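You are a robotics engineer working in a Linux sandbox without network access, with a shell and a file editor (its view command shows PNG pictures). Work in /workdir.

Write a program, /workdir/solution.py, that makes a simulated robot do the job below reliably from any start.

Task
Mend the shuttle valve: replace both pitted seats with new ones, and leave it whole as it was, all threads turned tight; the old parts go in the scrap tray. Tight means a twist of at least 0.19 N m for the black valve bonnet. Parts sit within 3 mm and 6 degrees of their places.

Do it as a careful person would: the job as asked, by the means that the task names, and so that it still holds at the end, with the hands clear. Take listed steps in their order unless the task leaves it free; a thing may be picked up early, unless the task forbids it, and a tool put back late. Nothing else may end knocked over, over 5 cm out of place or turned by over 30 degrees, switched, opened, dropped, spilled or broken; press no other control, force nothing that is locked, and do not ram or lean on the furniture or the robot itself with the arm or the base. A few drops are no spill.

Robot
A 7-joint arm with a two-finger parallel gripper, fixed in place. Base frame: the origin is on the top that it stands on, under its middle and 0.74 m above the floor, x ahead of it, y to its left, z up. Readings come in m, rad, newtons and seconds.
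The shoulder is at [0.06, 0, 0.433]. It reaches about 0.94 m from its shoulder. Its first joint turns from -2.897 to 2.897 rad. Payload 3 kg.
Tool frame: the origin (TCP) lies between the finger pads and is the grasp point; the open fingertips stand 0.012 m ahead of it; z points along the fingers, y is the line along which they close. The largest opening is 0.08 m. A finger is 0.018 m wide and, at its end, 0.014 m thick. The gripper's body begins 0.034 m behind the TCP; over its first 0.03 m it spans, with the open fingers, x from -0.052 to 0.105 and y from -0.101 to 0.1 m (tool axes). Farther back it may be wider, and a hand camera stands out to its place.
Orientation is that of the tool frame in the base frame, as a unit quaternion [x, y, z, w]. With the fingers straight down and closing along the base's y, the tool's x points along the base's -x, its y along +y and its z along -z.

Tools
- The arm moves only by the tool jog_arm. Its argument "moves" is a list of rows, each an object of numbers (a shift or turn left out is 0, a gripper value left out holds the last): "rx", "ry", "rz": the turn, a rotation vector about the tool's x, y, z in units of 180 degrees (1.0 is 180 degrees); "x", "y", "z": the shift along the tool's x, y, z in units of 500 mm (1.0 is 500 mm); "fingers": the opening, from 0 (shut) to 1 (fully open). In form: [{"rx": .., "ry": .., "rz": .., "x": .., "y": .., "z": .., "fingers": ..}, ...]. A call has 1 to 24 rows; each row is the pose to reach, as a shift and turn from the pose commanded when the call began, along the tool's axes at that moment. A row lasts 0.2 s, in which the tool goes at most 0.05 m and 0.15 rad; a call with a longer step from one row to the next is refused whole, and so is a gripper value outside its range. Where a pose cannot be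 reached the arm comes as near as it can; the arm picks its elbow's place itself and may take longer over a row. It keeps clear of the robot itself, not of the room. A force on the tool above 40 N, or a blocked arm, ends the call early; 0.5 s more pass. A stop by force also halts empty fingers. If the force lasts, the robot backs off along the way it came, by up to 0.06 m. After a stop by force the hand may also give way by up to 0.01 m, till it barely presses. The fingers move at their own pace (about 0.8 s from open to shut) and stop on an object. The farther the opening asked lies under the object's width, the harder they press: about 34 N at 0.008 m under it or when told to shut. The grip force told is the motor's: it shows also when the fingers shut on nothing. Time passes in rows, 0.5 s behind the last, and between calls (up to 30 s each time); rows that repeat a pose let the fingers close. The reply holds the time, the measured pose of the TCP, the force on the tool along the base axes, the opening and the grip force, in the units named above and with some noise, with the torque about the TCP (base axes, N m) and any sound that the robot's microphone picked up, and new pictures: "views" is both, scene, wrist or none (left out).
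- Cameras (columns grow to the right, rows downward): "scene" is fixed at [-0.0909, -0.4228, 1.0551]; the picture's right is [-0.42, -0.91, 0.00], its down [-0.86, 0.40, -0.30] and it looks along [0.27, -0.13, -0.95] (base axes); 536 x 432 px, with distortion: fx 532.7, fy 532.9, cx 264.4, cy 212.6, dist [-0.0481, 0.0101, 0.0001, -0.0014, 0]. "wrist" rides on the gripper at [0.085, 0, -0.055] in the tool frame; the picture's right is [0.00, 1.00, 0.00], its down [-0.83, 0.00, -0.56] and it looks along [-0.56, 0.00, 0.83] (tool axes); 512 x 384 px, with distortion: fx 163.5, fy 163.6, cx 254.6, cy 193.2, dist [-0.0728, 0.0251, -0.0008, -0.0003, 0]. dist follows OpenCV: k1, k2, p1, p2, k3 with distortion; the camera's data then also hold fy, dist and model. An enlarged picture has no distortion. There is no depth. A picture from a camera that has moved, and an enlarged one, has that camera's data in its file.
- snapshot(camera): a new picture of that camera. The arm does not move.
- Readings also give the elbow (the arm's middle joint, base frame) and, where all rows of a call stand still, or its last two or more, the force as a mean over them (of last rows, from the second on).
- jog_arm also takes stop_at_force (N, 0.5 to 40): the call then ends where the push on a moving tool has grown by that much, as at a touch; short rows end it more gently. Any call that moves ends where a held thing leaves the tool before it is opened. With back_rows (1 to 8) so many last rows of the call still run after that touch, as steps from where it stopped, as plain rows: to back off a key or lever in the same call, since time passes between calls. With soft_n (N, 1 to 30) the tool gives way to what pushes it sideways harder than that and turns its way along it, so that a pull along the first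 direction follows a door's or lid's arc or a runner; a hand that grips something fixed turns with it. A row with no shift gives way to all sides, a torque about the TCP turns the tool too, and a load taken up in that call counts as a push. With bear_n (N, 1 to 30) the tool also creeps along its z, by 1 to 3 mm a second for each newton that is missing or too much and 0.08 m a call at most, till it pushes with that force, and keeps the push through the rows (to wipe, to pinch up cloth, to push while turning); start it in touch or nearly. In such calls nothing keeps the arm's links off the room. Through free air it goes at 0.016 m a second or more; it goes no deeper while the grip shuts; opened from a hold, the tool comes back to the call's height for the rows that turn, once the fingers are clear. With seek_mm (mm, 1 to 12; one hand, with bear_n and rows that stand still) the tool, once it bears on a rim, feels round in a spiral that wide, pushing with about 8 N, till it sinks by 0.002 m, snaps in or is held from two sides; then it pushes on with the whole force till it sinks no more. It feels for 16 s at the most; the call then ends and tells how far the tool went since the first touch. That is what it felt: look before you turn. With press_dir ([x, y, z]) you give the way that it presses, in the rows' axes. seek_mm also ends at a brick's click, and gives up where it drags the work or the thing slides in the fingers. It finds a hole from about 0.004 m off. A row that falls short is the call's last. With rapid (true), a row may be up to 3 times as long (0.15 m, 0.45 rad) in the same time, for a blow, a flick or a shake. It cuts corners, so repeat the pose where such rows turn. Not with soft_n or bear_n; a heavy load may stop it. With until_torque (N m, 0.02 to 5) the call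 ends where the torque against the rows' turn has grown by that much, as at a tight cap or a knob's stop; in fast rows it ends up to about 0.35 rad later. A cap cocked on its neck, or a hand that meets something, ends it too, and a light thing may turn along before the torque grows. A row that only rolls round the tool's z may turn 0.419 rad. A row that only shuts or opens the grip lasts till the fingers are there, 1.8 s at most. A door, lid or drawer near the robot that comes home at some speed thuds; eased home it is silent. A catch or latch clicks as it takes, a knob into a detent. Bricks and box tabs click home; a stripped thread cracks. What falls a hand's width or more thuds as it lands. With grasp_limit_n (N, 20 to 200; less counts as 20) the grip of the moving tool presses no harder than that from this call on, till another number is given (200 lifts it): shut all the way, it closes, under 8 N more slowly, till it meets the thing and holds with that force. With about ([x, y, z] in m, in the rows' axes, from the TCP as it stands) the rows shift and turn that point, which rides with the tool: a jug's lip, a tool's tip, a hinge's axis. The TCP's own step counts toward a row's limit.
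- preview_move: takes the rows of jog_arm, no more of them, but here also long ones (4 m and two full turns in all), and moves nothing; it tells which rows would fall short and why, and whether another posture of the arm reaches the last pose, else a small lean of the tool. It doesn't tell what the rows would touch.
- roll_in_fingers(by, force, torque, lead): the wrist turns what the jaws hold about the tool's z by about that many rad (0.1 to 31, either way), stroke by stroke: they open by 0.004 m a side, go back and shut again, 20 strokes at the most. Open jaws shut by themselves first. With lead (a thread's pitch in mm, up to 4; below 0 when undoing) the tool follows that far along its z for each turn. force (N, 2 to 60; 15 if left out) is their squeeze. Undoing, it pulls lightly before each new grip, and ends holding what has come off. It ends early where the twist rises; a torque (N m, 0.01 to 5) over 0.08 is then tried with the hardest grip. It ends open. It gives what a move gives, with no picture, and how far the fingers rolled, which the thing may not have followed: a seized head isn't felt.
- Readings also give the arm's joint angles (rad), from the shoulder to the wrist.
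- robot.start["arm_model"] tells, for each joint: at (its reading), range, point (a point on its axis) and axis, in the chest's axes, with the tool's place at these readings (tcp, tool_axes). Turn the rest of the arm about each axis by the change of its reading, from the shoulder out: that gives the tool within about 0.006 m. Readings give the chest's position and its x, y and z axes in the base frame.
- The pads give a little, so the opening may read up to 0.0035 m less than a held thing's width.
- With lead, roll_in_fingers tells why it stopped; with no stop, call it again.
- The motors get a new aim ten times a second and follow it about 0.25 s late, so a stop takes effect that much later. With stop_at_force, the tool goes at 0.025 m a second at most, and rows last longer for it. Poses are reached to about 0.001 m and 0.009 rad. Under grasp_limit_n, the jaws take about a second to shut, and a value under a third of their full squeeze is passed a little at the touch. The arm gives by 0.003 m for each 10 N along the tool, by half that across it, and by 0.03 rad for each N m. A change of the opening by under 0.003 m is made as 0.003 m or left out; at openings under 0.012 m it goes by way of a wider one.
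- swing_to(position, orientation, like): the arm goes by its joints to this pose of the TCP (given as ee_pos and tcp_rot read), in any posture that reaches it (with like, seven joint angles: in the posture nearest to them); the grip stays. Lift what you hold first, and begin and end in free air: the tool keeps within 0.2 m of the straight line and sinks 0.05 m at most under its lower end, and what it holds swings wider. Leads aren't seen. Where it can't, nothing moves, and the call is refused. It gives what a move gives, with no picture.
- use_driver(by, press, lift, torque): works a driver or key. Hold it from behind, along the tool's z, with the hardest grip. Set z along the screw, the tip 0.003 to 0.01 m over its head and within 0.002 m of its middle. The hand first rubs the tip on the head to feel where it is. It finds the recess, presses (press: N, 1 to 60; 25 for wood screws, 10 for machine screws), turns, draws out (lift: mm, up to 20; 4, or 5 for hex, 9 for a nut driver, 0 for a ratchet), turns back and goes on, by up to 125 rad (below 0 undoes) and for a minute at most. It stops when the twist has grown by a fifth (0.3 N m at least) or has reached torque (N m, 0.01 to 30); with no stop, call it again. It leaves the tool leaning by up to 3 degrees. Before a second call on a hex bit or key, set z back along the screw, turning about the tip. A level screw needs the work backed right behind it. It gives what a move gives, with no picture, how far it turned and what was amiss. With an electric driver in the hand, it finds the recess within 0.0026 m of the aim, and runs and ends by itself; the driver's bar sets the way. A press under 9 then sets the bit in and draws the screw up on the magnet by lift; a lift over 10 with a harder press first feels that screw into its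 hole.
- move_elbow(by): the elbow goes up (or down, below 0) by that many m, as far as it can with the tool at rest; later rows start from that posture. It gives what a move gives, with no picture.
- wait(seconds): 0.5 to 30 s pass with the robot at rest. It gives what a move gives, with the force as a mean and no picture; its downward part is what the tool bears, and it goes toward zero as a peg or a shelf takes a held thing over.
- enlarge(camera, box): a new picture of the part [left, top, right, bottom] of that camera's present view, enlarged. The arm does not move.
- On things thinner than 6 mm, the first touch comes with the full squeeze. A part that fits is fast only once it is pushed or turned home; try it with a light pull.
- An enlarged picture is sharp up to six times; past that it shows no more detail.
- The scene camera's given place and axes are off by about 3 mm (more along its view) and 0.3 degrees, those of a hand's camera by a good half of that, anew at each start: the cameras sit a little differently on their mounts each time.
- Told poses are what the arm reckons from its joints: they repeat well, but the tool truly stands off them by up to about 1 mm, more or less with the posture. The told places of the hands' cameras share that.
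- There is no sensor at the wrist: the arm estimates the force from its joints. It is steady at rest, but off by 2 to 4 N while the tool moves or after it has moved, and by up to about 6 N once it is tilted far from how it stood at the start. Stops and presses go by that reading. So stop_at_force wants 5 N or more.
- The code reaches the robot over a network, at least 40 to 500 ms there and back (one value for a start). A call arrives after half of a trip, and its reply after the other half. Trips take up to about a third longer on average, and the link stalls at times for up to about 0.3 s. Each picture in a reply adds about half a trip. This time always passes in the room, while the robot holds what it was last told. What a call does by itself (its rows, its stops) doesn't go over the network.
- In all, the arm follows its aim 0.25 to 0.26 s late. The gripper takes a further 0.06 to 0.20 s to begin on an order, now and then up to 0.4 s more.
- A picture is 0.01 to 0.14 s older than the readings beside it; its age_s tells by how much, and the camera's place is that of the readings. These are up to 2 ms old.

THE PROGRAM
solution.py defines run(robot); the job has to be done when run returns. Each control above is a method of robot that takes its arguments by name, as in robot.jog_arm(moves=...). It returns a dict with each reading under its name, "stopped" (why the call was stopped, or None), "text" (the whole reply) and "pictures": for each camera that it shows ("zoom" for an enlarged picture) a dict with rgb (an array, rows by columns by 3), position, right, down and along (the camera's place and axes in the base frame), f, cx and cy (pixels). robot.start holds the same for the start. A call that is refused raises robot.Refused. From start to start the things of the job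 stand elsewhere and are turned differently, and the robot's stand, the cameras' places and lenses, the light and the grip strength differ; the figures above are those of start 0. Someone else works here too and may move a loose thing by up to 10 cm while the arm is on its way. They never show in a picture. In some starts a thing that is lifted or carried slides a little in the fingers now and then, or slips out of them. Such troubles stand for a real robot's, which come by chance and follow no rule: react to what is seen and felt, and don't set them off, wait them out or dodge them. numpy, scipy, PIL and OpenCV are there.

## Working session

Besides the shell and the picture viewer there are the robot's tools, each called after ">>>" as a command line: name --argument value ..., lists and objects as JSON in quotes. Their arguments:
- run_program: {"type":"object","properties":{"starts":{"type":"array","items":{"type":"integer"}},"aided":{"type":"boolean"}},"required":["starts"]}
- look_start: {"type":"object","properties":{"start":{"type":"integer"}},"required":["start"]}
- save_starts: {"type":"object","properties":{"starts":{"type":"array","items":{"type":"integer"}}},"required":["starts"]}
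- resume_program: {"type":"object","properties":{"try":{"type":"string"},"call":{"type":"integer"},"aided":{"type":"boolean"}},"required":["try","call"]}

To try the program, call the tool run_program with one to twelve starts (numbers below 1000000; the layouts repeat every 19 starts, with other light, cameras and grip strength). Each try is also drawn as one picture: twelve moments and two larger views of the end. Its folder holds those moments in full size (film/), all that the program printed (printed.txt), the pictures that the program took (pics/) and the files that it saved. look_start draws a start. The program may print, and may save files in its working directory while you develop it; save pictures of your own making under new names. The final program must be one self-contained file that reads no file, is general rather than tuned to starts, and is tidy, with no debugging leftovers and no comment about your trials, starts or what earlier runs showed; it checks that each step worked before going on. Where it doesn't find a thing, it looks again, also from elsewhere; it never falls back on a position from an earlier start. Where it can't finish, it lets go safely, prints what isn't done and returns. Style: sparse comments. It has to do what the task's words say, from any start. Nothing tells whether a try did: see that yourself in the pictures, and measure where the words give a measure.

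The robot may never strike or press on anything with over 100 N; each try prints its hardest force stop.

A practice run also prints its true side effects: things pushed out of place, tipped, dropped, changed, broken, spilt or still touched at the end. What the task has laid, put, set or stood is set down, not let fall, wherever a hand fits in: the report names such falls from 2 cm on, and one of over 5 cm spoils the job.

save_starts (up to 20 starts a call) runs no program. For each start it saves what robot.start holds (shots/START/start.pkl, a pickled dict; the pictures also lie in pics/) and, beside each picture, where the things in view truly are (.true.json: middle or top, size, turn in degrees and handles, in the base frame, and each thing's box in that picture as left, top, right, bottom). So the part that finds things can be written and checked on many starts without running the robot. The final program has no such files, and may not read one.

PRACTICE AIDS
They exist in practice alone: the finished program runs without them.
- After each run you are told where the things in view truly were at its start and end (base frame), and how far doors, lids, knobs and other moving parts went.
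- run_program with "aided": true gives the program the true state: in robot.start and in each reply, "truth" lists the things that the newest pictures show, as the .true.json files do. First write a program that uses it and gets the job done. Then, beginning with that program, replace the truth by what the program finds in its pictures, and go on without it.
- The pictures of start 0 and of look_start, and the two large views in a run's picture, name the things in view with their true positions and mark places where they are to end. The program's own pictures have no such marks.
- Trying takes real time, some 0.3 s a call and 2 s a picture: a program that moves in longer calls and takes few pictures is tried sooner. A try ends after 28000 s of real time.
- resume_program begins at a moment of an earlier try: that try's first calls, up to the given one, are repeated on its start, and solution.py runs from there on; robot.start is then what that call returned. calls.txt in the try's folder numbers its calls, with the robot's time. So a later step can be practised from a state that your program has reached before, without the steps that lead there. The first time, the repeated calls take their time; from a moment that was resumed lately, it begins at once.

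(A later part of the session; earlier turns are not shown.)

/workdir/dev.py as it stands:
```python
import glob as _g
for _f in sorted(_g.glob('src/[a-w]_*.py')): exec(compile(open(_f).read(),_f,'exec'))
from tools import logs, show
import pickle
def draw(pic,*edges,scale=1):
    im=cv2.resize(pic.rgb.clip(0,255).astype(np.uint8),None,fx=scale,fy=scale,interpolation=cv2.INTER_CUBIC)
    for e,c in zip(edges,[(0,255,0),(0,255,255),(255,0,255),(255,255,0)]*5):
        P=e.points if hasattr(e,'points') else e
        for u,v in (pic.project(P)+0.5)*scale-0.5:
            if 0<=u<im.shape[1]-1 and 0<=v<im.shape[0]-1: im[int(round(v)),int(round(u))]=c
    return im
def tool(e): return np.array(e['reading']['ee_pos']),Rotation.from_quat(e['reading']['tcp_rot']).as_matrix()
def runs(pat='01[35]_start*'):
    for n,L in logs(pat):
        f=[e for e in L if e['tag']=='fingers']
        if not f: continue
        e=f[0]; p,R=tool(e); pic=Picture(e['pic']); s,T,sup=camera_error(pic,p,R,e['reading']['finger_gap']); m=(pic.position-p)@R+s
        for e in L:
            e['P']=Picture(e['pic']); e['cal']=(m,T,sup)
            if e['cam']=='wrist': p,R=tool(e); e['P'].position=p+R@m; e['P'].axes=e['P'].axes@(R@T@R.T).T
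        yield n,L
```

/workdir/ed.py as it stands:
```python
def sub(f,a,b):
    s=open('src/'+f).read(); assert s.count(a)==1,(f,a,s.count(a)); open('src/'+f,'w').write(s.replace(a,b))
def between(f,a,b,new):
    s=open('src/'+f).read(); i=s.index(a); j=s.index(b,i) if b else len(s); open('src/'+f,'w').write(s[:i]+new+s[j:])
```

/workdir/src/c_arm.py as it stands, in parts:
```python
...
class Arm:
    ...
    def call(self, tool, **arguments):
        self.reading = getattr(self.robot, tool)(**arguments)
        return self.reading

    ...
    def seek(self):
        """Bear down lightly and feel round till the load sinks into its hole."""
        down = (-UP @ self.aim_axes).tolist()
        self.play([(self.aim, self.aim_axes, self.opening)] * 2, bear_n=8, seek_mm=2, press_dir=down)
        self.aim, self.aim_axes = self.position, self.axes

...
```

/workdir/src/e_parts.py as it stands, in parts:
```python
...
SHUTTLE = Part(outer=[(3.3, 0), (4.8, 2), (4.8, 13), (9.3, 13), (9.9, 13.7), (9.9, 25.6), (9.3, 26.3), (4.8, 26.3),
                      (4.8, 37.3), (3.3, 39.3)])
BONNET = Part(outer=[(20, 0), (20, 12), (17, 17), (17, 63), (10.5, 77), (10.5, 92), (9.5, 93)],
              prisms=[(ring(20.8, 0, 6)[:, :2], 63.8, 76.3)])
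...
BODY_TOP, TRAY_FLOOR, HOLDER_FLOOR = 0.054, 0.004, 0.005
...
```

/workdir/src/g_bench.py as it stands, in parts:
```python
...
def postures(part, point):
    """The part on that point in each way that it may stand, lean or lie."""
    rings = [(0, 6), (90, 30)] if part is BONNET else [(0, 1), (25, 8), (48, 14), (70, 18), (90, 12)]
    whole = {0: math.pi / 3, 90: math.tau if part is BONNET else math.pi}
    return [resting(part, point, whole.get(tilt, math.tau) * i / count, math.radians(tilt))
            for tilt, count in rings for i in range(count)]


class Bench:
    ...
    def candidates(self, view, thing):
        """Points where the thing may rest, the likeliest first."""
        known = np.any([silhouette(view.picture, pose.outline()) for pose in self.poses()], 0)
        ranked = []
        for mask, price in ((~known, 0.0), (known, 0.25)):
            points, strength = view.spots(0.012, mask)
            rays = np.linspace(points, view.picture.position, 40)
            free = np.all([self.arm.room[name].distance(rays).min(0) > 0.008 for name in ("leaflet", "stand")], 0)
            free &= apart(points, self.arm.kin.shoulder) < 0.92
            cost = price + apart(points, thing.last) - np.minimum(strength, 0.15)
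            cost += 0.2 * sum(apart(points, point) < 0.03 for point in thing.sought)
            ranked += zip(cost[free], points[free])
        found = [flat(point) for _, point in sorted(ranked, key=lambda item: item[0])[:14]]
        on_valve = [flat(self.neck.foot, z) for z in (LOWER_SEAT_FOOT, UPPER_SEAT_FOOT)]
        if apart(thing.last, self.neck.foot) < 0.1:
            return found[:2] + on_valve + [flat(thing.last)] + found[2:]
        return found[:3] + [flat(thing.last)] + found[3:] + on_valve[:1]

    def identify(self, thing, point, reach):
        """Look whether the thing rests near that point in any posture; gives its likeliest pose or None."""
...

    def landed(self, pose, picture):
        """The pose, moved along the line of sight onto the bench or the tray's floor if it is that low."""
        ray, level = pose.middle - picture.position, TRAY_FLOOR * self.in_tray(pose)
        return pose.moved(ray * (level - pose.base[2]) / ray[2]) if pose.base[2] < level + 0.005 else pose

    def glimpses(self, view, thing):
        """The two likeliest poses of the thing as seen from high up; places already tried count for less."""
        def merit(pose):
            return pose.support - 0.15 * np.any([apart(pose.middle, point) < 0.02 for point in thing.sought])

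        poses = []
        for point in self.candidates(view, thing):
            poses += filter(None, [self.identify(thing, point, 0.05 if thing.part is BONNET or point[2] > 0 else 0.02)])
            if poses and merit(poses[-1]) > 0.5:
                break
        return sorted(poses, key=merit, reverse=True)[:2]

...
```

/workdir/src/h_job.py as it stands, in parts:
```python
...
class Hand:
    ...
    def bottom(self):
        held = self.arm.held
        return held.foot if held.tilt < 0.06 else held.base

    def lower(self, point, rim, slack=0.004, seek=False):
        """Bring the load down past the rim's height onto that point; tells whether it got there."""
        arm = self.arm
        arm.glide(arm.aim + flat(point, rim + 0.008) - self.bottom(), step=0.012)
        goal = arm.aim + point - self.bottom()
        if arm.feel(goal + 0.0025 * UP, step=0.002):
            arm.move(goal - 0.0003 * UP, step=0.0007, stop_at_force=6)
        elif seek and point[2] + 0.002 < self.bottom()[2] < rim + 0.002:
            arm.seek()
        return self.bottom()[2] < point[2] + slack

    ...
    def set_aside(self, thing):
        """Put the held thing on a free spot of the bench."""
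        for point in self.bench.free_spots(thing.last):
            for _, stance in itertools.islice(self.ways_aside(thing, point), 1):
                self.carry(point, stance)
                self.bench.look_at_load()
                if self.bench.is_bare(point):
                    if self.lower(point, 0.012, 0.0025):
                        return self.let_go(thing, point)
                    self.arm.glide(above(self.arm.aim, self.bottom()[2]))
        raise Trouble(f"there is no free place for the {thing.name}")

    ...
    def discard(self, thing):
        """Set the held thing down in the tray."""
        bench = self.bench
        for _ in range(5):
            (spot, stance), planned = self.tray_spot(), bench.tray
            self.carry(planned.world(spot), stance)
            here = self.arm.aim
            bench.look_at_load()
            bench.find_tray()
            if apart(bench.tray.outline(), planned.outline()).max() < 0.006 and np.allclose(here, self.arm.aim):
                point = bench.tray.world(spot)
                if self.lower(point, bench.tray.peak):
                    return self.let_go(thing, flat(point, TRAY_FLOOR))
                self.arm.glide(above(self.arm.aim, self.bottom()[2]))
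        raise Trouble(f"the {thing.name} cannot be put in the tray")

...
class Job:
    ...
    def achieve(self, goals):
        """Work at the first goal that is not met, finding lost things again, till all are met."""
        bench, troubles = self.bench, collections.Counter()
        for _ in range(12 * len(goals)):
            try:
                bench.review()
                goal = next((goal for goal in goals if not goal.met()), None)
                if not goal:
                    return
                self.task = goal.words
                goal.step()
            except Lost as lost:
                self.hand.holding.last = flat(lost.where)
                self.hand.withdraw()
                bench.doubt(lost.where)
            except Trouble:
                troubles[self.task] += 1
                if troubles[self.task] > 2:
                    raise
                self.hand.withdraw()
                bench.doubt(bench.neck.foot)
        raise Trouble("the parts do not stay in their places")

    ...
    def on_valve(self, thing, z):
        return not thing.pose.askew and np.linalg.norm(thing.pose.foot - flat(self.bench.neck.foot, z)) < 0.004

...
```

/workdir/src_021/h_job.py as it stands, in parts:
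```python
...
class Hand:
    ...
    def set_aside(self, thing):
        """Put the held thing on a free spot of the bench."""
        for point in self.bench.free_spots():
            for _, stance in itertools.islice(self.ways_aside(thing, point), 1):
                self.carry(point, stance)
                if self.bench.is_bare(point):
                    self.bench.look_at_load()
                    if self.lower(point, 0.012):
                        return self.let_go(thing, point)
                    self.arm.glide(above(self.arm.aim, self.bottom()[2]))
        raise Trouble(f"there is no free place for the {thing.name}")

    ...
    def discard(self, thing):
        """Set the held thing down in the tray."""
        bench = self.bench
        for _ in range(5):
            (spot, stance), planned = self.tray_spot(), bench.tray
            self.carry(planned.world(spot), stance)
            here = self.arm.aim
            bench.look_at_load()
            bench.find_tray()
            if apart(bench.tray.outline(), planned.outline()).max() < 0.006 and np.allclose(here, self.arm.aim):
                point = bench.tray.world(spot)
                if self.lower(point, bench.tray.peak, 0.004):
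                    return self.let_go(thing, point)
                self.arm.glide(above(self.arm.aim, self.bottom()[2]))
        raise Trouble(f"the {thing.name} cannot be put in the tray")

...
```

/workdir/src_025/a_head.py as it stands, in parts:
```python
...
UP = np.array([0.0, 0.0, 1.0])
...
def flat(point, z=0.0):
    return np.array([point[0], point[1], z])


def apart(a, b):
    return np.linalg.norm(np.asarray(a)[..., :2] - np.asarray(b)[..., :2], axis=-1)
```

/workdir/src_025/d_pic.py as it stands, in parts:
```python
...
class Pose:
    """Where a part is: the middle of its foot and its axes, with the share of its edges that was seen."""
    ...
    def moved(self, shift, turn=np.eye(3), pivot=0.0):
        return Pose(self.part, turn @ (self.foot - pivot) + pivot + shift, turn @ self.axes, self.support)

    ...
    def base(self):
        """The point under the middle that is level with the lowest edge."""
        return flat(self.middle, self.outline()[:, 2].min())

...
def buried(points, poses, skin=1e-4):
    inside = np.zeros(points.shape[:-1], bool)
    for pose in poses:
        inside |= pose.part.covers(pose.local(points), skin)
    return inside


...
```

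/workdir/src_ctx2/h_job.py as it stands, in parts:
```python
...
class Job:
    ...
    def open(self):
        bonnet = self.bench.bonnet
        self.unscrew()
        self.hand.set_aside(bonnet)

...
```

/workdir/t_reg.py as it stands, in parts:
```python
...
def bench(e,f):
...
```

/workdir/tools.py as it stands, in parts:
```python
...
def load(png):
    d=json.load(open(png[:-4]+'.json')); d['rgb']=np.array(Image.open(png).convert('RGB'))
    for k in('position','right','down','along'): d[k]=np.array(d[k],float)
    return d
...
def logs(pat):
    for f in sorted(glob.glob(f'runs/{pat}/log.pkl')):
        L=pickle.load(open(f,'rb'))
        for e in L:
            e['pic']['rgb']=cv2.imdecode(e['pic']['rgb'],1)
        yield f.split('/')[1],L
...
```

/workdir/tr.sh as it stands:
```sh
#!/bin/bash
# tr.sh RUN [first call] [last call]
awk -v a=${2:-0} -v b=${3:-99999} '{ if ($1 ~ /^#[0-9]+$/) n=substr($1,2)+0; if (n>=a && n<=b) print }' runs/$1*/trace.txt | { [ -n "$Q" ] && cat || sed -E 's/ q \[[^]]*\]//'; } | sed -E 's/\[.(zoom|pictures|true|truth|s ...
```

```bash
cd /workdir && W=120 ./tr.sh 028_start49 393 440 | grep -E "inspect|foot \[1[45][0-9]\.[0-9],3[01]" | head -20; echo ----; grep -n "INJECT\|found\|!!" runs/028_start42*/printed.txt | head -20; cat t_reg.py | head -50
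```

```text
 match BONNET sup 0.62 foot [155.2,310.0,58.8] d [9.4,0.6,27.3] tilt 1.3 yaw 52.5 g/b 1.00 ANY
 match BONNET sup 0.57 foot [155.0,311.6,58.3] d [-0.1,0.5,-0.0] tilt 0.0 yaw 53.7 g/b 1.00 
== inspect bonnet 
 match BONNET sup 0.30 foot [155.2,312.4,59.5] d [0.3,0.8,27.7] tilt 0.2 yaw 50.0 g/b 1.00 ANY
 match BONNET sup 0.30 foot [155.4,312.4,59.4] d [0.1,0.0,0.0] tilt 0.0 yaw 50.0 g/b 1.00 
 match BONNET sup 0.46 foot [153.2,310.3,58.6] d [8.8,0.4,27.1] tilt 1.7 yaw -3.3 g/b 1.00 ANY
 match BONNET sup 0.44 foot [155.3,311.1,58.1] d [0.8,0.3,0.0] tilt 0.0 yaw -3.5 g/b 1.01 
== inspect bonnet 
== inspect bonnet 
 match BONNET sup 0.45 foot [152.6,310.1,57.6] d [8.6,0.6,26.1] tilt 2.4 yaw -3.8 g/b 1.00 ANY
 match BONNET sup 0.41 foot [155.5,311.8,56.7] d [1.2,0.7,-0.0] tilt 0.0 yaw -4.3 g/b 1.00 
== inspect bonnet 
----
1:!! pick shuttle a part slipped out of the fingers # 191
2:found shuttle [493.0, 265.0, 20.0] tilt 0 # 232
3:found shuttle [490.0, 268.0, 20.0] tilt 0 # 271
4:found shuttle [490.0, 268.0, 20.0] tilt 0 # 332
5:found shuttle [490.0, 268.0, 20.0] tilt 0 # 372
6:found shuttle [490.0, 268.0, 20.0] tilt 0 # 410
7:found shuttle [493.0, 266.0, 20.0] tilt 0 # 473
8:found shuttle [490.0, 268.0, 20.0] tilt 0 # 509
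9:found shuttle [490.0, 268.0, 20.0] tilt 0 # 568
10:!! pick shuttle the hand cannot get at the shuttle # 568
11:!! pick shuttle the hand cannot get at the shuttle # 572
12:!! pick shuttle the hand cannot get at the shuttle # 576
# replay logged looks through the present Bench code:  t_reg.py PATTERN [sight|load|ident]
from dev import *
import dev,sys,types,time,multiprocessing as mp
P={k:v for k,v in globals().items() if isinstance(v,Part)}
W={'SEAT':'seat','SHUTTLE':'shuttle','BONNET':'valve bonnet'}
def bench(e,f):
    pic=Picture(e['pic']); pic.position=f['cam']; pic.axes=f['cam_axes']; p,R=tool(e)
    arm=types.SimpleNamespace(position=p,axes=R,gap=e['reading']['finger_gap'],load=None)
    eyes=Eyes.__new__(Eyes); eyes.arm=arm; eyes.zoom=lambda *a:pic
    b=Bench.__new__(Bench); b.arm,b.eyes=arm,eyes
    S=[Pose(P[a],x,y) if a else eyes.fingers() for a,x,y in f['screens']]; b.screens=lambda pose:S
    far=lambda part:next((s for s in S if s.part is part),Pose(part,[9,9,0]))
    b.body,b.holder,b.tray,b.neck=far(BODY),far(HOLDER),far(TRAY),far(NECK)
    b.things=[types.SimpleNamespace(pose=s,part=s.part) for s in S if s.part in(SEAT,SHUTTLE,BONNET)]
    return b,pic
def one(a):
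    n,e=a; F=e['fits']; f=F[0]; b,pic=bench(e,f); part=P[f['part']]; g=Pose(part,*f['guess']); old=Pose(part,F[-1]['foot'],F[-1]['axes']); t0=time.time()
    tag=n+':%d'%e['n']
    if f['n']>30:
        T=e['truth'] or []; res=[]
        for col in {'SEAT':('grey','brown'),'SHUTTLE':('brown',),'BONNET':('black and red',)}[f['part']][:1]:
            cn=colour_name; got=[]
            dev.colour_name=lambda p,q:(got.append(cn(p,q)),col)[1]
            pose=b.identify(types.SimpleNamespace(part=part,colour=col),g.base,f['reach']); dev.colour_name=cn
        C=[np.array(t['centre']) for t in T if W[f['part']] in t['name'] and 'centre' in t]
        near=min([np.linalg.norm(c-g.middle) for c in C] or [9])<f['reach']+.005
        if pose is None: return 'ident',f['part'],'miss' if near else 'none',0,'',tag,time.time()-t0
        d=min([np.linalg.norm(c-pose.middle) for c in C] or [9])
        return 'ident',f['part'],'true' if d<.007 else 'false',pose.support,got[0],tag,time.time()-t0
    if np.ndim(f['reach']) or len(F)==2:
        got=[]; b.arm.held=g if np.ndim(f['reach']) else g.moved(.005*UP); b.arm.hold=got.append; b.look_at_load(); new=got[0] if got else None; kind='load'
    else: new=b.settle(pic,g,f['reach']); kind='sight'
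    return kind,f['part'],new.support if new else 0,old.support or F[-1]['support'],np.linalg.norm(new.middle-old.middle)*1e3 if new else 99,tag,time.time()-t0
if __name__=='__main__':
    want=sys.argv[2] if len(sys.argv)>2 else 'all'; step=int(sys.argv[3]) if len(sys.argv)>3 else 1
    R=[]
    with mp.Pool(2) as p:
        for n,L in logs(sys.argv[1]):
            R+=p.map(one,[(n,e) for e in L if e.get('fits') and (want=='all' or (want=='ident')==(e['fits'][0]['n']>30))][::step],2); del L
    G=collections.defaultdict(list)
    for r in R: G[r[:3] if r[0]=='ident' else r[:2]].append(r)
    for k,v in sorted(G.items()):
        tm='t %.1f'%np.mean([r[-1] for r in v])
        if k[0]=='ident':
            v=sorted((r for r in v if r[4]!='other'),key=lambda r:r[3]*(1 if k[2]=='true' else -1)); print(*k,len(v),tm,[('%.2f'%r[3],r[4][:5],r[5][4:]) for r in v[:5]] if k[2]!='none' else '')
        else: print(*k,len(v),tm,'dsup %.2f'%np.median([r[2]-r[3] for r in v]),'low',[('%.2f'%r[2],r[5][4:]) for r in sorted(v,key=lambda r:r[2])[:3]],'moved',[('%.1f'%r[4],r[5][4:]) for r in sorted(v,key=lambda r:-r[4])[:3]])
```

```bash
cd /workdir && Q=1 W=210 ./tr.sh 028_start32 180 198 | grep -v match; sed -n 1,99p src/b_kin.py | sed -n 1,75p
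```

```text
 #180 wait [0.1519,-0.2858,0.1699] F [1.9,-0.4,1.8] g 0.0438 q [0.54,-0.04,-1.87,3.01,-0.25,0.13,-0.74]  
 #182 jog_a [0.1516,-0.2862,0.1092] F [0.5,-0.2,3.4] g 0.0438 q [1.28,-0.38,-2.86,2.77,-1.49,0.1,0.24]  
 #184 jog_a [0.152,-0.2869,0.0992] F [0.8,0.7,2.7] g 0.0438 q [1.26,-0.43,-2.85,2.73,-1.58,0.12,0.33]  
 #185 jog_a [0.1517,-0.2863,0.0803] F [2.0,0.6,1.0] g 0.0438 q [1.02,-0.56,-2.65,2.68,-1.75,0.26,0.42]  
 #186 jog_a [0.1517,-0.2862,0.0803] F [1.9,0.6,0.9] g 0.023 q [1.02,-0.56,-2.65,2.68,-1.75,0.26,0.42]  
 #187 jog_a [0.1517,-0.2858,0.095] F [0.7,-0.3,0.1] g 0.023 q [0.94,-0.52,-2.57,2.72,-1.67,0.27,0.34]  
 #188 jog_a [0.1523,-0.2857,0.1487] F [2.0,0.0,-1.6] g 0.023 q [0.7,-0.27,-2.27,2.88,-1.18,0.22,-0.06]  ["out of reach,approached as far as the arm can: row 6 (row 6: the arm would meet the robot's body; short 
!! pick the arm cannot follow
== withdraw
 #189 jog_a [0.1521,-0.2859,0.2387] F [-1.2,-2.2,0.3] g 0.0229 q [1.14,0.48,-2.18,2.99,0.76,0.57,-1.42]  
== set_aside old lower seat
 #190 swing [0.1327,-0.3508,0.2041] F [0.0,-0.1,0.7] g 0.0229 q [0.36,0.45,-1.46,2.79,0.48,0.48,-1.37]  
 #191 swing [0.1651,-0.3907,0.135] F [1.1,2.9,-0.2] g 0.0229 q [-0.43,0.45,-0.71,2.58,0.22,0.39,-1.35]  
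 #192 swing [0.2491,-0.4597,0.1326] F [-1.9,-1.2,-1.6] g 0.0229 q [-1.17,0.46,-0.01,2.38,0.0,0.31,-1.35]  
 #193 wait [0.2492,-0.4597,0.1328] F [-1.7,-1.9,-1.2] g 0.0229 q [-1.17,0.46,-0.01,2.38,0.0,0.31,-1.35]  
== is_bare 
 -> True
== lower   
 #196 jog_a [0.2501,-0.4602,0.0422] F [3.8,-1.1,2.5] g 0.0229 q [-1.18,0.72,-0.0,2.27,0.0,0.15,-1.35]  
 #197 jog_a [0.2501,-0.4601,0.0254] F [1.7,-0.4,0.0] g 0.0229 q [-1.18,0.77,-0.0,2.25,-0.0,0.12,-1.35]  
 #198 jog_a [0.25,-0.46,0.0226] F [1.4,-1.0,-0.1] g 0.0229 q [-1.18,0.78,-0.0,2.24,-0.0,0.12,-1.35]  
== let_go old lower seat 
class Kinematics:
    """The arm as a chain of turns about z, y, z, y, z, y, z."""

    def __init__(self, start):
        model = start["arm_model"]
        points = np.array(model["point"] + [model["tcp"]]) + start["chest position"]
        frames = self.frames(np.array(model["at"]))
        self.shoulder = points[0]
        self.links = [f.T @ d for f, d in zip(frames, np.diff(points, axis=0))]
        self.low, self.high = np.array(model["range"]).T

    @staticmethod
    def frames(q):
        turns = [(rot_y if i % 2 else rot_z)(q[..., i]) for i in range(7)]
        return list(itertools.accumulate(turns, np.matmul))

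    def forward(self, q):
        """The places of the joints and of the TCP, and the joints' frames."""
        frames = self.frames(q)
        steps = [f @ link for f, link in zip(frames, self.links)]
        return list(itertools.accumulate(steps, initial=self.shoulder + 0 * steps[0])), frames

    def margin(self, q):
        return np.minimum(q - self.low, self.high - q).min(-1)

    def azimuth(self, point):
        return math.atan2(point[1] - self.shoulder[1], point[0] - self.shoulder[0])

    def swivel(self, q):
        """How far the elbow leans out of the upright plane through shoulder and wrist."""
        places, _ = self.forward(q)
        line, elbow = unit(places[5] - self.shoulder), places[3] - self.shoulder
        return math.asin(min(abs(unit(np.cross(UP, line)) @ unit(elbow - line * (line @ elbow))), 1))

    def inverse(self, position, axes, q7, near=None):
        """The joint angles for a pose with the last joint at q7, or None."""
        upper, fore = self.links[1] + self.links[2], self.links[3]
        hand = axes @ rot_z(-q7)
        reach = position - hand @ (self.links[5] + self.links[6]) - self.shoulder
        a, b = np.linalg.norm(upper), np.linalg.norm(fore)
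        bend = (reach @ reach - a * a - b * b) / (2 * a * b)
        if abs(bend) > 0.985:
            return None
        q4 = math.acos(bend) + math.atan2(upper[0], upper[2]) - math.atan2(fore[0], fore[2])
        along = (rot_y(-q4) @ upper + fore)[2]
        x, y, z = hand.T @ reach
        if abs(along) >= math.hypot(x, z):
            return None
        swing = math.acos(along / math.hypot(x, z))
        q6 = wrap(-swing - math.atan2(x, z))
        q5 = math.atan2(y, math.hypot(x, z) * math.sin(swing))
        m = hand @ rot_y(-q6) @ rot_z(-q5) @ rot_y(-q4)
        q1, q2, q3 = math.atan2(m[1, 2], m[0, 2]), math.acos(min(m[2, 2], 1)), math.atan2(m[2, 1], -m[2, 0])
        options = [(q1, q2, q3), (wrap(q1 + math.pi), -q2, wrap(q3 + math.pi))]
        if q2 < 0.02:
            q1 = self.azimuth(position) if near is None else near[0]
            options = [(q1, 0.0, wrap(math.atan2(m[1, 0], m[0, 0]) - q1))]
        options = [np.array([*o, q4, q5, q6, q7]) for o in options]
        options = [q for q in options if self.margin(q) > 0.02]
        key = (lambda q: abs(q[2])) if near is None else (lambda q: np.abs(q - near).sum())
        return min(options, key=key, default=None)


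class Solid:
    """A convex obstacle, given by its bounding planes in a frame that stands on the bench."""

    def __init__(self, origin, yaw, planes):
        planes = np.array(planes, float)
        self.normals = planes[:, :3] @ rot_z(yaw).T
        self.offsets = planes[:, 3] + self.normals @ flat(origin)

    @classmethod
    def box(cls, origin, yaw, xs, ys, top, extra=()):
        sides = [(-1, 0, 0, -xs[0]), (1, 0, 0, xs[1]), (0, -1, 0, -ys[0]), (0, 1, 0, ys[1])]
        return cls(origin, yaw, [*sides, (0, 0, 1, top), *extra])
```

```bash
cd /workdir && Q=1 W=400 ./tr.sh 028_start32 120 181 | grep -v "match\|->" | sed -E 's/ F \[[^]]*\]//; s/ g [0-9.]+//' | cut -c1-200 | tail -48
```

```text
 #134 swing [0.3859,-0.6882,0.1229] q [-1.14,1.11,0.02,1.13,-0.01,0.91,-2.33]  
 #135 wait [0.3861,-0.6882,0.1234] q [-1.14,1.11,0.02,1.13,-0.01,0.91,-2.33]  
== lower  
 #138 jog_a [0.3865,-0.6903,0.0503] q [-1.14,1.3,0.02,0.96,-0.02,0.88,-2.33]  
 #139 jog_a [0.386,-0.6898,0.0204] q [-1.14,1.39,0.02,0.87,-0.02,0.88,-2.33]  
 #140 jog_a [0.3861,-0.6901,0.0177] q [-1.14,1.4,0.02,0.85,-0.02,0.88,-2.33]  
== let_go old upper seat 
 #141 jog_a [0.3862,-0.6902,0.0179] q [-1.14,1.4,0.02,0.85,-0.02,0.88,-2.33]  
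 #142 jog_a [0.3859,-0.6898,0.0617] q [-1.14,1.26,0.02,1.0,-0.02,0.88,-2.32]  
 #144 jog_a [0.3852,-0.6897,0.1332] q [-1.15,1.09,0.02,1.13,-0.02,0.92,-2.32]  
== pick shuttle 
 #145 jog_a [0.3853,-0.69,0.1334] q [-1.15,1.09,0.02,1.13,-0.02,0.92,-2.32]  
 #146 swing [0.1581,-0.6215,0.3635] q [-0.64,0.31,-0.71,2.03,-0.58,0.72,-2.28]  
 REFUSED swing_to it found no way there; nothing moved
 #147 jog_a [0.0916,-0.5373,0.3452] q [-0.65,0.02,-0.79,2.36,-0.78,0.66,-2.27]  
 #148 jog_a [0.0936,-0.4179,0.2606] q [-0.66,-0.12,-0.84,2.7,-0.78,0.48,-2.39]  
 #149 jog_a [0.1509,-0.2853,0.1962] q [-0.52,-0.18,-0.92,3.01,-0.56,0.28,-2.63]  
 #150 wait [0.1508,-0.2853,0.1962] q [-0.52,-0.18,-0.92,3.01,-0.56,0.28,-2.63]  
 #152 jog_a [0.151,-0.2862,0.1361] q [-0.93,0.21,-0.1,2.92,0.86,0.03,-3.64]  
 #154 jog_a [0.1521,-0.2857,0.126] q [-1.1,0.26,0.07,2.9,0.88,-0.02,-3.66]  
 #155 jog_a [0.1523,-0.286,0.1062] q [-1.33,0.35,0.25,2.89,0.73,-0.13,-3.57]  
 #156 jog_a [0.1523,-0.286,0.1062] q [-1.33,0.35,0.25,2.89,0.73,-0.13,-3.57]  
 #157 jog_a [0.1526,-0.2859,0.1211] q [-1.22,0.28,0.15,2.92,0.73,-0.06,-3.55]  
 #158 jog_a [0.1528,-0.2857,0.1958] q [-0.72,-0.15,-0.65,3.02,-0.36,0.25,-2.76]  
== insert shuttle 
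 #159 swing [0.2853,-0.404,0.15] q [-1.03,0.35,-0.03,2.5,0.04,0.29,-0.22]  
 #160 wait [0.2853,-0.4039,0.1498] q [-1.03,0.35,-0.03,2.5,0.04,0.29,-0.22]  
 #161 jog_a [0.2846,-0.4047,0.0853] q [-1.04,0.55,-0.01,2.44,0.06,0.15,-0.23]  
== lower  
 #164 jog_a [0.2859,-0.4044,0.0644] q [-1.04,0.61,-0.01,2.41,0.06,0.11,-0.23]  
 #165 jog_a [0.2851,-0.4047,0.048] q [-1.05,0.67,-0.0,2.39,0.06,0.09,-0.24]  
 #166 jog_a [0.2852,-0.4047,0.0458] q [-1.05,0.67,-0.0,2.39,0.06,0.08,-0.24]  
== let_go shuttle 
 #167 jog_a [0.2852,-0.4047,0.0458] q [-1.05,0.67,-0.0,2.39,0.06,0.08,-0.24]  
 #168 jog_a [0.285,-0.4042,0.079] q [-1.04,0.57,-0.01,2.43,0.06,0.14,-0.24]  
 #170 jog_a [0.2847,-0.4044,0.1493] q [-1.02,0.35,-0.04,2.5,0.05,0.29,-0.23]  
 #171 jog_a [0.2847,-0.4047,0.1492] q [-1.02,0.35,-0.04,2.5,0.05,0.29,-0.23]  
== inspect old lower seat 
 #172 swing [0.2143,-0.3477,0.1482] q [-0.47,0.29,-0.55,2.71,0.56,0.26,-0.26]  
 #173 swing [0.1508,-0.2845,0.16] q [0.08,0.21,-1.05,2.92,1.06,0.22,-0.26]  
 #174 wait [0.1504,-0.2847,0.1596] q [0.08,0.22,-1.06,2.92,1.04,0.22,-0.26]  
== pick old lower seat 
 #176 jog_a [0.1504,-0.2847,0.1596] q [0.08,0.22,-1.06,2.92,1.04,0.22,-0.26]  
 #177 swing [0.1649,-0.3092,0.183] q [0.09,-0.02,-1.34,2.92,0.02,0.27,-0.24]  
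 REFUSED swing_to it found no way there; nothing moved
 #178 jog_a [0.1562,-0.2955,0.1772] q [0.08,-0.04,-1.4,2.98,-0.21,0.2,-0.62]  
 #179 jog_a [0.152,-0.2858,0.1698] q [0.54,-0.04,-1.88,3.01,-0.25,0.13,-0.74]  
 #180 wait [0.1519,-0.2858,0.1699] q [0.54,-0.04,-1.87,3.01,-0.25,0.13,-0.74]  
```

```bash
cd /workdir && ls runs | tail -22 | tr '\n' ' '; for r in 025_start13 028_start32; do echo $r; Q=1 W=400 ./tr.sh $r 0 999 | grep -E "REFUSED|^== (pick|insert|reach)|\[0\.1[45][0-9]*,-0\.28[0-9]*,0\.(1[5-9]|2)" | sed -E 's/ F \[[^]]*\]//; s/ g [0-9.]+//; s/REFUSED.*/REF/; s/\[0\.1[45][0-9]*,-0\.28[0-9]*,/z /' | cut -c1-70 | awk '{printf "%s;", $0} /^==/{print ""}' | cut -c1-330 | head -24; done
```

```text
024_start9 025_start11 025_start12 025_start13 025_start14 025_start15 025_start16 025_start17 025_start18 026_start32 026_start37 027_start38 027_start40 027_start42 027_start44 027_start46 027_start49 028_start32 028_start40 028_start42 028_start46 028_start49 025_start13
== reach ;
 REF; #39 jog_a z 0.2067] q [-0.6,-0.23,-0.83,3.01,-0.55,0.34,-0.11]  ; #40 wait z 0.2069] q [-0.59,-0.23,-0.83,3.01,-0.54,0.34,-0.11]  ; #42 jog_a z 0.1717] q [-0.3,-0.0,-0.96,3.02,-0.04,0.13,-0.44]  ; #44 jog_a z 0.1717] q [-0.3,-0.0,-0.96,3.01,-0.02,0.13,-0.47]  ; #84 jog_a z 0.1998] q [-0.94,-0.15,-0.4,3.02,-0.22,0.26,-2.42]
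 REF; #94 jog_a z 0.2063] q [-0.57,-0.24,-0.87,3.0,-0.57,0.35,-0.1]  ; #95 wait z 0.2065] q [-0.57,-0.24,-0.87,3.0,-0.57,0.35,-0.1]  ; #97 jog_a z 0.2065] q [-0.56,-0.24,-0.88,3.0,-0.56,0.34,-0.11]  ; #102 swing z 0.23] q [-2.07,-0.46,1.05,2.98,0.83,0.55,-0.07]  ; #103 wait z 0.2298] q [-2.07,-0.45,1.05,2.98,0.82,0.55,-0.07]  ;=
 #105 jog_a z 0.2298] q [-2.07,-0.45,1.05,2.98,0.82,0.55,-0.07]  ; REF; #111 jog_a z 0.2126] q [-0.68,-0.26,-0.75,3.02,-0.52,0.35,-0.13]  ; #112 wait z 0.2128] q [-0.68,-0.26,-0.75,3.02,-0.52,0.35,-0.13]  ; #114 jog_a z 0.1783] q [-0.47,-0.05,-0.87,3.02,-0.22,0.16,-0.34]  ; #116 jog_a z 0.1781] q [-0.47,-0.05,-0.86,3.02,-0.22,0.
 REF; #194 jog_a z 0.1733] q [-0.24,-0.02,-1.06,3.02,-0.14,0.13,-0.64]  ; #195 wait z 0.1732] q [-0.24,-0.02,-1.06,3.02,-0.14,0.13,-0.64]  ; #203 jog_a z 0.1728] q [-0.22,-0.01,-1.06,3.02,-0.09,0.13,-0.68]  ;== pick shuttle ;
 #220 swing z 0.1712] q [0.38,0.27,-1.34,2.93,1.06,0.3,-0.25]  ; #221 wait z 0.1712] q [0.39,0.27,-1.34,2.93,1.06,0.3,-0.24]  ; #229 jog_a z 0.171] q [0.37,0.26,-1.33,2.93,1.04,0.29,-0.24]  ;== insert shuttle ;
== pick old lower seat ;
== pick new lower seat ;
== insert new lower seat ;
== pick shuttle ;
== insert shuttle ;
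 #305 swing z 0.1715] q [0.39,0.28,-1.35,2.92,1.05,0.31,0.28]  ; #306 wait z 0.1714] q [0.39,0.28,-1.35,2.92,1.05,0.31,0.28]  ; #316 jog_a z 0.171] q [0.36,0.24,-1.34,2.93,1.0,0.28,0.31]  ;== pick new upper seat ;
 #317 jog_a z 0.1709] q [0.35,0.24,-1.33,2.93,1.01,0.28,0.31]  ;== insert new upper seat ;
 #330 swing z 0.1763] q [-1.09,0.18,-0.16,2.62,0.02,0.94,-0.04]  ; #331 wait z 0.1762] q [-1.09,0.18,-0.16,2.62,0.02,0.94,-0.04]  ; #332 jog_a z 0.1541] q [-1.09,0.25,-0.15,2.61,0.03,0.88,-0.05]  ; #334 jog_a z 0.2192] q [-1.07,0.04,-0.18,2.63,-0.01,1.06,-0.02]  ; #335 swing z 0.1779] q [-1.07,0.21,-0.17,2.58,0.02,1.02,-0.05]  ;
 #372 jog_a z 0.1795] q [-2.61,0.33,1.13,2.69,-0.04,0.84,0.53]  ;== insert bonnet ;
 REF; #388 jog_a z 0.194] q [-0.49,-0.16,-0.93,3.0,-0.52,0.26,-0.21]  ; #389 wait z 0.1939] q [-0.49,-0.16,-0.93,3.0,-0.52,0.26,-0.21]  ; #390 jog_a z 0.2132] q [-0.58,-0.28,-0.87,3.01,-0.61,0.38,-0.15]  ; #393 jog_a z 0.1919] q [-0.48,-0.15,-0.94,3.01,-0.51,0.25,-0.22]  ; #398 jog_a z 0.188] q [0.63,0.68,-1.51,2.9,1.34,0.7,-1.4
 #401 jog_a z 0.2181] q [0.78,0.74,-1.71,2.93,1.22,0.8,-1.36]  ; REF; #409 jog_a z 0.2131] q [-0.87,-0.23,-0.5,3.02,-0.34,0.33,-2.42]  ; #410 wait z 0.2129] q [-0.87,-0.22,-0.5,3.02,-0.34,0.33,-2.43]  ; #412 jog_a z 0.1782] q [-0.74,-0.04,-0.56,3.02,-0.14,0.16,-2.56]  ; #414 jog_a z 0.1781] q [-0.74,-0.04,-0.56,3.02,-0.14,0.16,-
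028_start32
== reach ;
 REF; #38 jog_a z 0.2069] q [-0.59,-0.24,-0.86,3.01,-0.58,0.34,-0.1]  ; #39 wait z 0.207] q [-0.58,-0.24,-0.86,3.01,-0.58,0.34,-0.1]  ; #41 jog_a z 0.1721] q [-0.26,-0.01,-1.02,3.02,-0.04,0.13,-0.45]  ; #43 jog_a z 0.1717] q [-0.26,-0.01,-1.02,3.02,-0.05,0.13,-0.44]  ; #75 jog_a z 0.2226] q [-0.58,-0.34,-0.88,3.0,-0.65,0.44,-2.1
 REF; #91 jog_a z 0.1982] q [-0.65,-0.18,-0.76,3.02,-0.46,0.28,-2.52]  ; #92 wait z 0.1978] q [-0.64,-0.17,-0.76,3.02,-0.46,0.27,-2.53]  ; #100 jog_a z 0.1969] q [-0.64,-0.16,-0.76,3.02,-0.43,0.26,-2.55]  ; #101 jog_a z 0.197] q [-0.45,0.0,-0.8,2.76,-0.03,0.78,-2.8]  ; #102 jog_a z 0.1967] q [-0.45,0.01,-0.8,2.76,-0.02,0.79,-2.8
 #120 jog_a z 0.1864] q [-0.32,-0.14,-1.12,3.0,-0.58,0.23,-0.34]  ;== pick shuttle ;
 REF; #149 jog_a z 0.1962] q [-0.52,-0.18,-0.92,3.01,-0.56,0.28,-2.63]  ; #150 wait z 0.1962] q [-0.52,-0.18,-0.92,3.01,-0.56,0.28,-2.63]  ; #158 jog_a z 0.1958] q [-0.72,-0.15,-0.65,3.02,-0.36,0.25,-2.76]  ;== insert shuttle ;
 #173 swing z 0.16] q [0.08,0.21,-1.05,2.92,1.06,0.22,-0.26]  ; #174 wait z 0.1596] q [0.08,0.22,-1.06,2.92,1.04,0.22,-0.26]  ;== pick old lower seat ;
 #176 jog_a z 0.1596] q [0.08,0.22,-1.06,2.92,1.04,0.22,-0.26]  ; REF; #179 jog_a z 0.1698] q [0.54,-0.04,-1.88,3.01,-0.25,0.13,-0.74]  ; #180 wait z 0.1699] q [0.54,-0.04,-1.87,3.01,-0.25,0.13,-0.74]  ; #189 jog_a z 0.2387] q [1.14,0.48,-2.18,2.99,0.76,0.57,-1.42]  ;== pick old lower seat ;
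== pick new lower seat ;
== insert new lower seat ;
 REF; #244 jog_a z 0.1704] q [-0.33,0.0,-0.92,3.02,0.02,0.12,-0.05]  ; #245 wait z 0.1706] q [-0.33,0.0,-0.92,3.02,0.02,0.12,-0.05]  ; #258 jog_a z 0.1698] q [-0.26,0.01,-1.0,3.02,0.0,0.11,-0.03]  ;== pick shuttle ;
 #259 jog_a z 0.1702] q [-0.26,0.0,-1.0,3.02,0.01,0.11,-0.04]  ;== insert shuttle ;
 REF; #273 jog_a z 0.1956] q [-0.66,-0.15,-0.72,3.02,-0.41,0.26,-0.64]  ; #274 wait z 0.1958] q [-0.66,-0.15,-0.72,3.02,-0.41,0.26,-0.64]  ; #284 jog_a z 0.1958] q [-0.5,-0.18,-0.93,3.01,-0.55,0.28,-0.55]  ;== pick new upper seat ;
 #285 jog_a z 0.196] q [-0.5,-0.18,-0.93,3.01,-0.54,0.28,-0.55]  ;== insert new upper seat ;
 #299 swing z 0.1989] q [0.02,-0.63,-1.53,2.86,-1.05,0.82,-2.61]  ; #300 wait z 0.1988] q [0.02,-0.63,-1.53,2.86,-1.05,0.82,-2.62]  ; #301 jog_a z 0.1529] q [0.32,-0.58,-1.88,2.81,-1.2,0.69,-2.52]  ; #310 jog_a z 0.2054] q [-0.03,-0.6,-1.48,2.87,-1.0,0.81,-2.66]  ;== pick bonnet ;
 #311 jog_a z 0.2052] q [-0.02,-0.6,-1.48,2.86,-1.0,0.81,-2.66]  ;== insert bonnet ;
== pick bonnet ;
== insert bonnet ;
 #370 swing z 0.2202] q [-1.57,0.19,-0.02,2.55,0.58,1.31,-2.88]  ; #371 wait z 0.2201] q [-1.57,0.19,-0.02,2.55,0.58,1.31,-2.88]  ; #372 jog_a z 0.216] q [-1.57,0.2,-0.02,2.55,0.58,1.3,-2.89]  ; #376 jog_a z 0.1923] q [-1.57,0.28,-0.02,2.53,0.59,1.25,-2.92]  ; #382 jog_a z 0.1878] q [-1.55,0.29,-0.03,2.53,0.6,1.24,-2.93]  ; #384
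 #385 jog_a z 0.2425] q [-1.55,0.13,-0.05,2.56,0.56,1.36,-2.86]  ; REF; #389 jog_a z 0.2126] q [-0.73,-0.25,-0.67,3.02,-0.46,0.35,-2.23]  ; #390 wait z 0.2126] q [-0.73,-0.25,-0.67,3.02,-0.46,0.35,-2.23]  ; #392 jog_a z 0.1783] q [-0.56,-0.05,-0.77,3.02,-0.2,0.16,-2.41]  ; #394 jog_a z 0.1769] q [-0.55,-0.04,-0.77,3.02,-0.18,0.1
```

```bash
cd /workdir && cat ed.py && python - <<'E'
from ed import *
g='src/g_bench.py'; h='src/h_job.py'
sub(g,'rings = [(0, 6), (90, 30)] if part','rings = [(0, 6), (9, 12), (90, 30)] if part')
sub(g,'''    whole = {0: math.pi / 3, 90: math.tau if part is BONNET else math.pi}''','''    whole = {0: math.pi / 3, 90: math.tau if part is BONNET else math.pi}''')
between(g,'    def landed(self','    def glimpses(','''    def footing(self, point):
        """The point under this one on the bench, or on a low fixture that stands there."""
        column = flat(point) + np.outer(np.arange(0.0005, 0.02, 0.001), UP)
        return flat(point, 0.001 * buried(column, [self.body, self.holder, self.tray]).sum())

    def landed(self, pose, picture):
        """The pose, moved along the line of sight onto its footing if it is that low."""
        in_holder = pose.part is SHUTTLE and not pose.askew and apart(pose.middle, self.holder.foot) < 0.015
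        ray, level = pose.middle - picture.position, HOLDER_FLOOR if in_holder else self.footing(pose.middle)[2]
        return pose.moved(ray * (level - pose.base[2]) / ray[2]) if pose.base[2] < level + 0.006 else pose

''')
sub(g,'''        found = [flat(point) for _, point in sorted(ranked, key=lambda item: item[0])[:14]]''','''        found = [self.footing(point) for _, point in sorted(ranked, key=lambda item: item[0])[:14]]''')
sub(g,'''            return found[:2] + on_valve + [flat(thing.last)] + found[2:]
        return found[:3] + [flat(thing.last)] + found[3:] + on_valve[:1]''','''            return found[:2] + on_valve + [self.footing(thing.last)] + found[2:]
        return found[:3] + [self.footing(thing.last)] + found[3:] + on_valve[:1]''')
sub(g,'thing.part is BONNET or point[2] > 0 else 0.02','thing.part is BONNET or point[2] > BODY_TOP else 0.02')
sub(h,'''        elif seek and point[2] + 0.002 < self.bottom()[2] < rim + 0.002:
            arm.seek()''','''        if seek and point[2] + slack < self.bottom()[2] < rim + 0.002:
            arm.seek()''')
sub(h,'def lower(self, point, rim, slack=0.004, seek=False):','def lower(self, point, rim, slack=0.0025, seek=False):')
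sub(h,'self.lower(point, 0.012, 0.0025)','self.lower(point, 0.012)')
sub(h,'self.lower(point, bench.tray.peak)','self.lower(point, bench.tray.peak, 0.004)')
sub(h,'troubles[self.task] > 2','troubles[self.task] > 3')
E
grep -n "def spots" -A22 src/f_cue.py
```

```text
def sub(f,a,b):
    s=open('src/'+f).read(); assert s.count(a)==1,(f,a,s.count(a)); open('src/'+f,'w').write(s.replace(a,b))
def between(f,a,b,new):
    s=open('src/'+f).read(); i=s.index(a); j=s.index(b,i) if b else len(s); open('src/'+f,'w').write(s[:i]+new+s[j:])
31:    def spots(self, level, mask):
32-        """The points of that level where something small stands out within the mask, and how strongly."""
33-        edge_map = self.picture.edge_map(1.0) * (mask & self.open)[..., None]
34-        xx, xy, yy = np.moveaxis(cv2.GaussianBlur(edge_map, (0, 0), 2.5), -1, 0)
35-        strength = np.sqrt(np.maximum((xx + yy) / 2 - np.hypot((xx - yy) / 2, xy), 0)) * self.open
36-        line = span(0.7, 0.002)
37-        cells = grid(line, line, [0.0]).reshape(len(line), len(line), 3) + flat(self.picture.position, level)
38-        laid = sample(strength.astype(np.float32), self.picture.project(cells))
39-        peaks = (laid == ndimage.maximum_filter(laid, 21)) & (laid > 0.03)
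40-        return cells[peaks], laid[peaks]
41-
42-
43-def likely_places(views, marks, centre, count):
44-    """Score, place and yaw where the marks (cue, weight, points) best fit the views, best first."""
45-    step, reach, pad = 0.006, 0.72, 70
46-    line = span(reach + pad * step, step)
47-    size, cells = len(line) - 2 * pad, grid(line, line, [0.0]).reshape(len(line), len(line), 3) + flat(centre)
48-    layers = {(name, z): np.mean([view.cue(name, cells + z * UP) for view in views], 0)
49-              for name, _, points in marks for z in set(points[:, 2])}
50-    best, best_yaw = np.full((size, size), -np.inf), np.zeros((size, size))
51-    for yaw in np.radians(np.arange(0, 360, 4)):
52-        score = np.zeros((size, size), np.float32)
53-        for name, weight, points in marks:Traceback (most recent call last):
  File "<stdin>", line 3, in <module>
  File "/workdir/ed.py", line 2, in sub
    s=open('src/'+f).read(); assert s.count(a)==1,(f,a,s.count(a)); open('src/'+f,'w').write(s.replace(a,b))
      ~~~~^^^^^^^^^^
FileNotFoundError: [Errno 2] No such file or directory: 'src/src/g_bench.py'
```

```bash
cd /workdir && export OMP_NUM_THREADS=1 OPENBLAS_NUM_THREADS=1 && python - <<'E'
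from ed import *
g='g_bench.py'; h='h_job.py'
sub(g,'rings = [(0, 6), (90, 30)] if part','rings = [(0, 6), (9, 12), (90, 30)] if part')
between(g,'    def landed(self','    def glimpses(','''    def footing(self, point):
        """The point under this one on the bench, or on a low fixture that stands there."""
        column = flat(point) + np.outer(np.arange(0.0005, 0.02, 0.001), UP)
        return flat(point, 0.001 * buried(column, [self.body, self.holder, self.tray]).sum())

    def landed(self, pose, picture):
        """The pose, moved along the line of sight onto its footing if it is that low."""
        in_holder = pose.part is SHUTTLE and not pose.askew and apart(pose.middle, self.holder.foot) < 0.015
        ray, level = pose.middle - picture.position, HOLDER_FLOOR if in_holder else self.footing(pose.middle)[2]
        return pose.moved(ray * (level - pose.base[2]) / ray[2]) if pose.base[2] < level + 0.006 else pose

''')
sub(g,'''        found = [flat(point) for _, point in sorted(ranked, key=lambda item: item[0])[:14]]''','''        found = [self.footing(point) for _, point in sorted(ranked, key=lambda item: item[0])[:14]]''')
sub(g,'''            return found[:2] + on_valve + [flat(thing.last)] + found[2:]
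        return found[:3] + [flat(thing.last)] + found[3:] + on_valve[:1]''','''            return found[:2] + on_valve + [self.footing(thing.last)] + found[2:]
        return found[:3] + [self.footing(thing.last)] + found[3:] + on_valve[:1]''')
sub(g,'thing.part is BONNET or point[2] > 0 else 0.02','thing.part is BONNET or point[2] > BODY_TOP else 0.02')
sub(h,'''        elif seek and point[2] + 0.002 < self.bottom()[2] < rim + 0.002:
            arm.seek()''','''        if seek and point[2] + slack < self.bottom()[2] < rim + 0.002:
            arm.seek()''')
sub(h,'def lower(self, point, rim, slack=0.004, seek=False):','def lower(self, point, rim, slack=0.0025, seek=False):')
sub(h,'self.lower(point, 0.012, 0.0025)','self.lower(point, 0.012)')
sub(h,'self.lower(point, bench.tray.peak)','self.lower(point, bench.tray.peak, 0.004)')
sub(h,'troubles[self.task] > 2','troubles[self.task] > 3')
E
./build.sh debug; cat dev.py | head -30; cat > t_id.py <<'E'
# re-identify on logged pictures: t_id.py RUN call...
import sys; from t_reg import *
for n,L in logs(sys.argv[1]):
    for e in L:
        if str(e['n']) in sys.argv[2:] and e.get('fits'):
            f=e['fits'][0]; b,pic=bench(e,f); part=P[f['part']]; g=Pose(part,*f['guess'])
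            col={'SEAT':'grey','SHUTTLE':'brass','BONNET':'black and red'}[f['part']]
            base=g.base if g.base[2]>.03 else b.footing(g.base)
            p=b.identify(types.SimpleNamespace(part=part,colour=col),base,f['reach'])
            print(e['n'],f['part'],p and ('%.2f'%p.support,(p.middle*1e3).round(1),round(math.degrees(p.tilt))))
E
grep -n -B3 -A3 "inspect" runs/028_start49*/trace.txt | grep -E "#(39[0-9]|4[0-4][0-9]) " | cut -c1-60 | head; python - <<'E'
import pickle
for r,lo,hi,part in(('028_start49',390,440,'BONNET'),('028_start42',190,275,'SHUTTLE')):
    import glob
    L=pickle.load(open(glob.glob('runs/'+r+'*/log.pkl')[0],'rb'))
    print([ (e['n'],round(e['fits'][-1]['support'],2)) for e in L if lo<e['n']<hi and e.get('fits') and e['fits'][0]['n']>30 and e['fits'][0]['part']==part and e['fits'][-1]['support']>.29])
E
```

```text
import glob as _g
for _f in sorted(_g.glob('src/[a-w]_*.py')): exec(compile(open(_f).read(),_f,'exec'))
from tools import logs, show
import pickle
def draw(pic,*edges,scale=1):
    im=cv2.resize(pic.rgb.clip(0,255).astype(np.uint8),None,fx=scale,fy=scale,interpolation=cv2.INTER_CUBIC)
    for e,c in zip(edges,[(0,255,0),(0,255,255),(255,0,255),(255,255,0)]*5):
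        P=e.points if hasattr(e,'points') else e
        for u,v in (pic.project(P)+0.5)*scale-0.5:
            if 0<=u<im.shape[1]-1 and 0<=v<im.shape[0]-1: im[int(round(v)),int(round(u))]=c
    return im
def tool(e): return np.array(e['reading']['ee_pos']),Rotation.from_quat(e['reading']['tcp_rot']).as_matrix()
def runs(pat='01[35]_start*'):
    for n,L in logs(pat):
        f=[e for e in L if e['tag']=='fingers']
        if not f: continue
        e=f[0]; p,R=tool(e); pic=Picture(e['pic']); s,T,sup=camera_error(pic,p,R,e['reading']['finger_gap']); m=(pic.position-p)@R+s
        for e in L:
            e['P']=Picture(e['pic']); e['cal']=(m,T,sup)
            if e['cam']=='wrist': p,R=tool(e); e['P'].position=p+R@m; e['P'].axes=e['P'].axes@(R@T@R.T).T
        yield n,L
494-  #398 swing t 839.8 [0.1554, 0.3119, 0.2314] F [0.6, 0.
495-  #399 wait t 841.2 [0.1553, 0.3119, 0.2313] F [0.5, 0.1
535-  #421 swing t 887.0 [0.1556, 0.3117, 0.2315] F [0.4, 0.
536-  #422 wait t 888.5 [0.1555, 0.3118, 0.2316] F [0.5, -0.
540-  #424 swing t 892.6 [0.1644, 0.3185, 0.2654] F [0.2, 1.
541-  #425 wait t 894.0 [0.1644, 0.3186, 0.2652] F [0.3, 1.0
581-  #447 swing t 943.8 [0.1325, 0.331, 0.2182] F [1.1, -0.
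582-  #448 wait t 945.2 [0.1327, 0.331, 0.2184] F [1.0, 0.1,
[(395, np.float64(0.33)), (396, np.float64(0.41)), (397, np.float64(0.57)), (400, np.float64(0.3)), (404, np.float64(0.32)), (406, np.float64(0.44)), (407, np.float64(0.34)), (408, np.float64(0.33)), (409, np.float64(0.32)), (416, np.float64(0.32)), (417, np.float64(0.3)), (423, np.float64(0.3)), (431, np.float64(0.33)), (432, np.float64(0.41)), (433, np.float64(0.38)), (434, np.float64(0.36)), (435, np.float64(0.33))]
[(197, np.float64(0.55)), (200, np.float64(0.46)), (207, np.float64(0.75)), (210, np.float64(0.43)), (214, np.float64(0.45)), (215, np.float64(0.42)), (216, np.float64(0.38)), (217, np.float64(0.55)), (218, np.float64(0.41)), (220, np.float64(0.46)), (222, np.float64(0.49)), (223, np.float64(0.38)), (224, np.float64(0.58)), (226, np.float64(0.49)), (229, np.float64(0.47)), (232, np.float64(0.44)), (244, np.float64(0.38)), (245, np.float64(0.4)), (246, np.float64(0.38)), (247, np.float64(0.61)), (248, np.float64(0.43)), (252, np.float64(0.45)), (254, np.float64(0.61)), (255, np.float64(0.45)), (258, np.float64(0.44)), (261, np.float64(0.44)), (268, np.float64(0.74)), (271, np.float64(0.5))]
```

```bash
cd /workdir && export OMP_NUM_THREADS=1 OPENBLAS_NUM_THREADS=1 && python t_id.py 028_start49 395 396 397 400 406 423 432; python t_id.py 028_start42 197 200 207 210 217 224 226 229 232 247 254 268 271
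```

```text
395 BONNET None
396 BONNET None
397 BONNET ('0.70', array([151.1, 310.8, 107.2]), 8)
400 BONNET ('0.63', array([151.2, 311. , 107.7]), 8)
406 BONNET ('0.58', array([152.2, 313. , 107.1]), 7)
423 BONNET ('0.59', array([151. , 311.3, 107.8]), 8)
432 BONNET ('0.66', array([151.4, 311.7, 107.5]), 8)
197 SHUTTLE ('0.57', array([491.3, 265.3,  24.6]), 0)
200 SHUTTLE ('0.66', array([489.8, 265.5,  24.6]), 0)
207 SHUTTLE ('0.66', array([489.5, 266.7,  24.6]), 0)
210 SHUTTLE ('0.67', array([489.6, 265.5,  24.6]), 0)
217 SHUTTLE ('0.59', array([490.3, 264. ,  24.6]), 0)
224 SHUTTLE ('0.67', array([489.7, 265.3,  34.1]), 0)
226 SHUTTLE None
229 SHUTTLE ('0.60', array([490.1, 265.4,  24.6]), 0)
232 SHUTTLE ('0.61', array([490.4, 265.4,  24.6]), 0)
247 SHUTTLE ('0.62', array([491.3, 265.3,  24.6]), 0)
254 SHUTTLE ('0.58', array([491.1, 265.4,  24.6]), 0)
268 SHUTTLE ('0.63', array([489.8, 266.8,  24.6]), 0)
271 SHUTTLE ('0.66', array([489.6, 265.5,  24.6]), 0)
```

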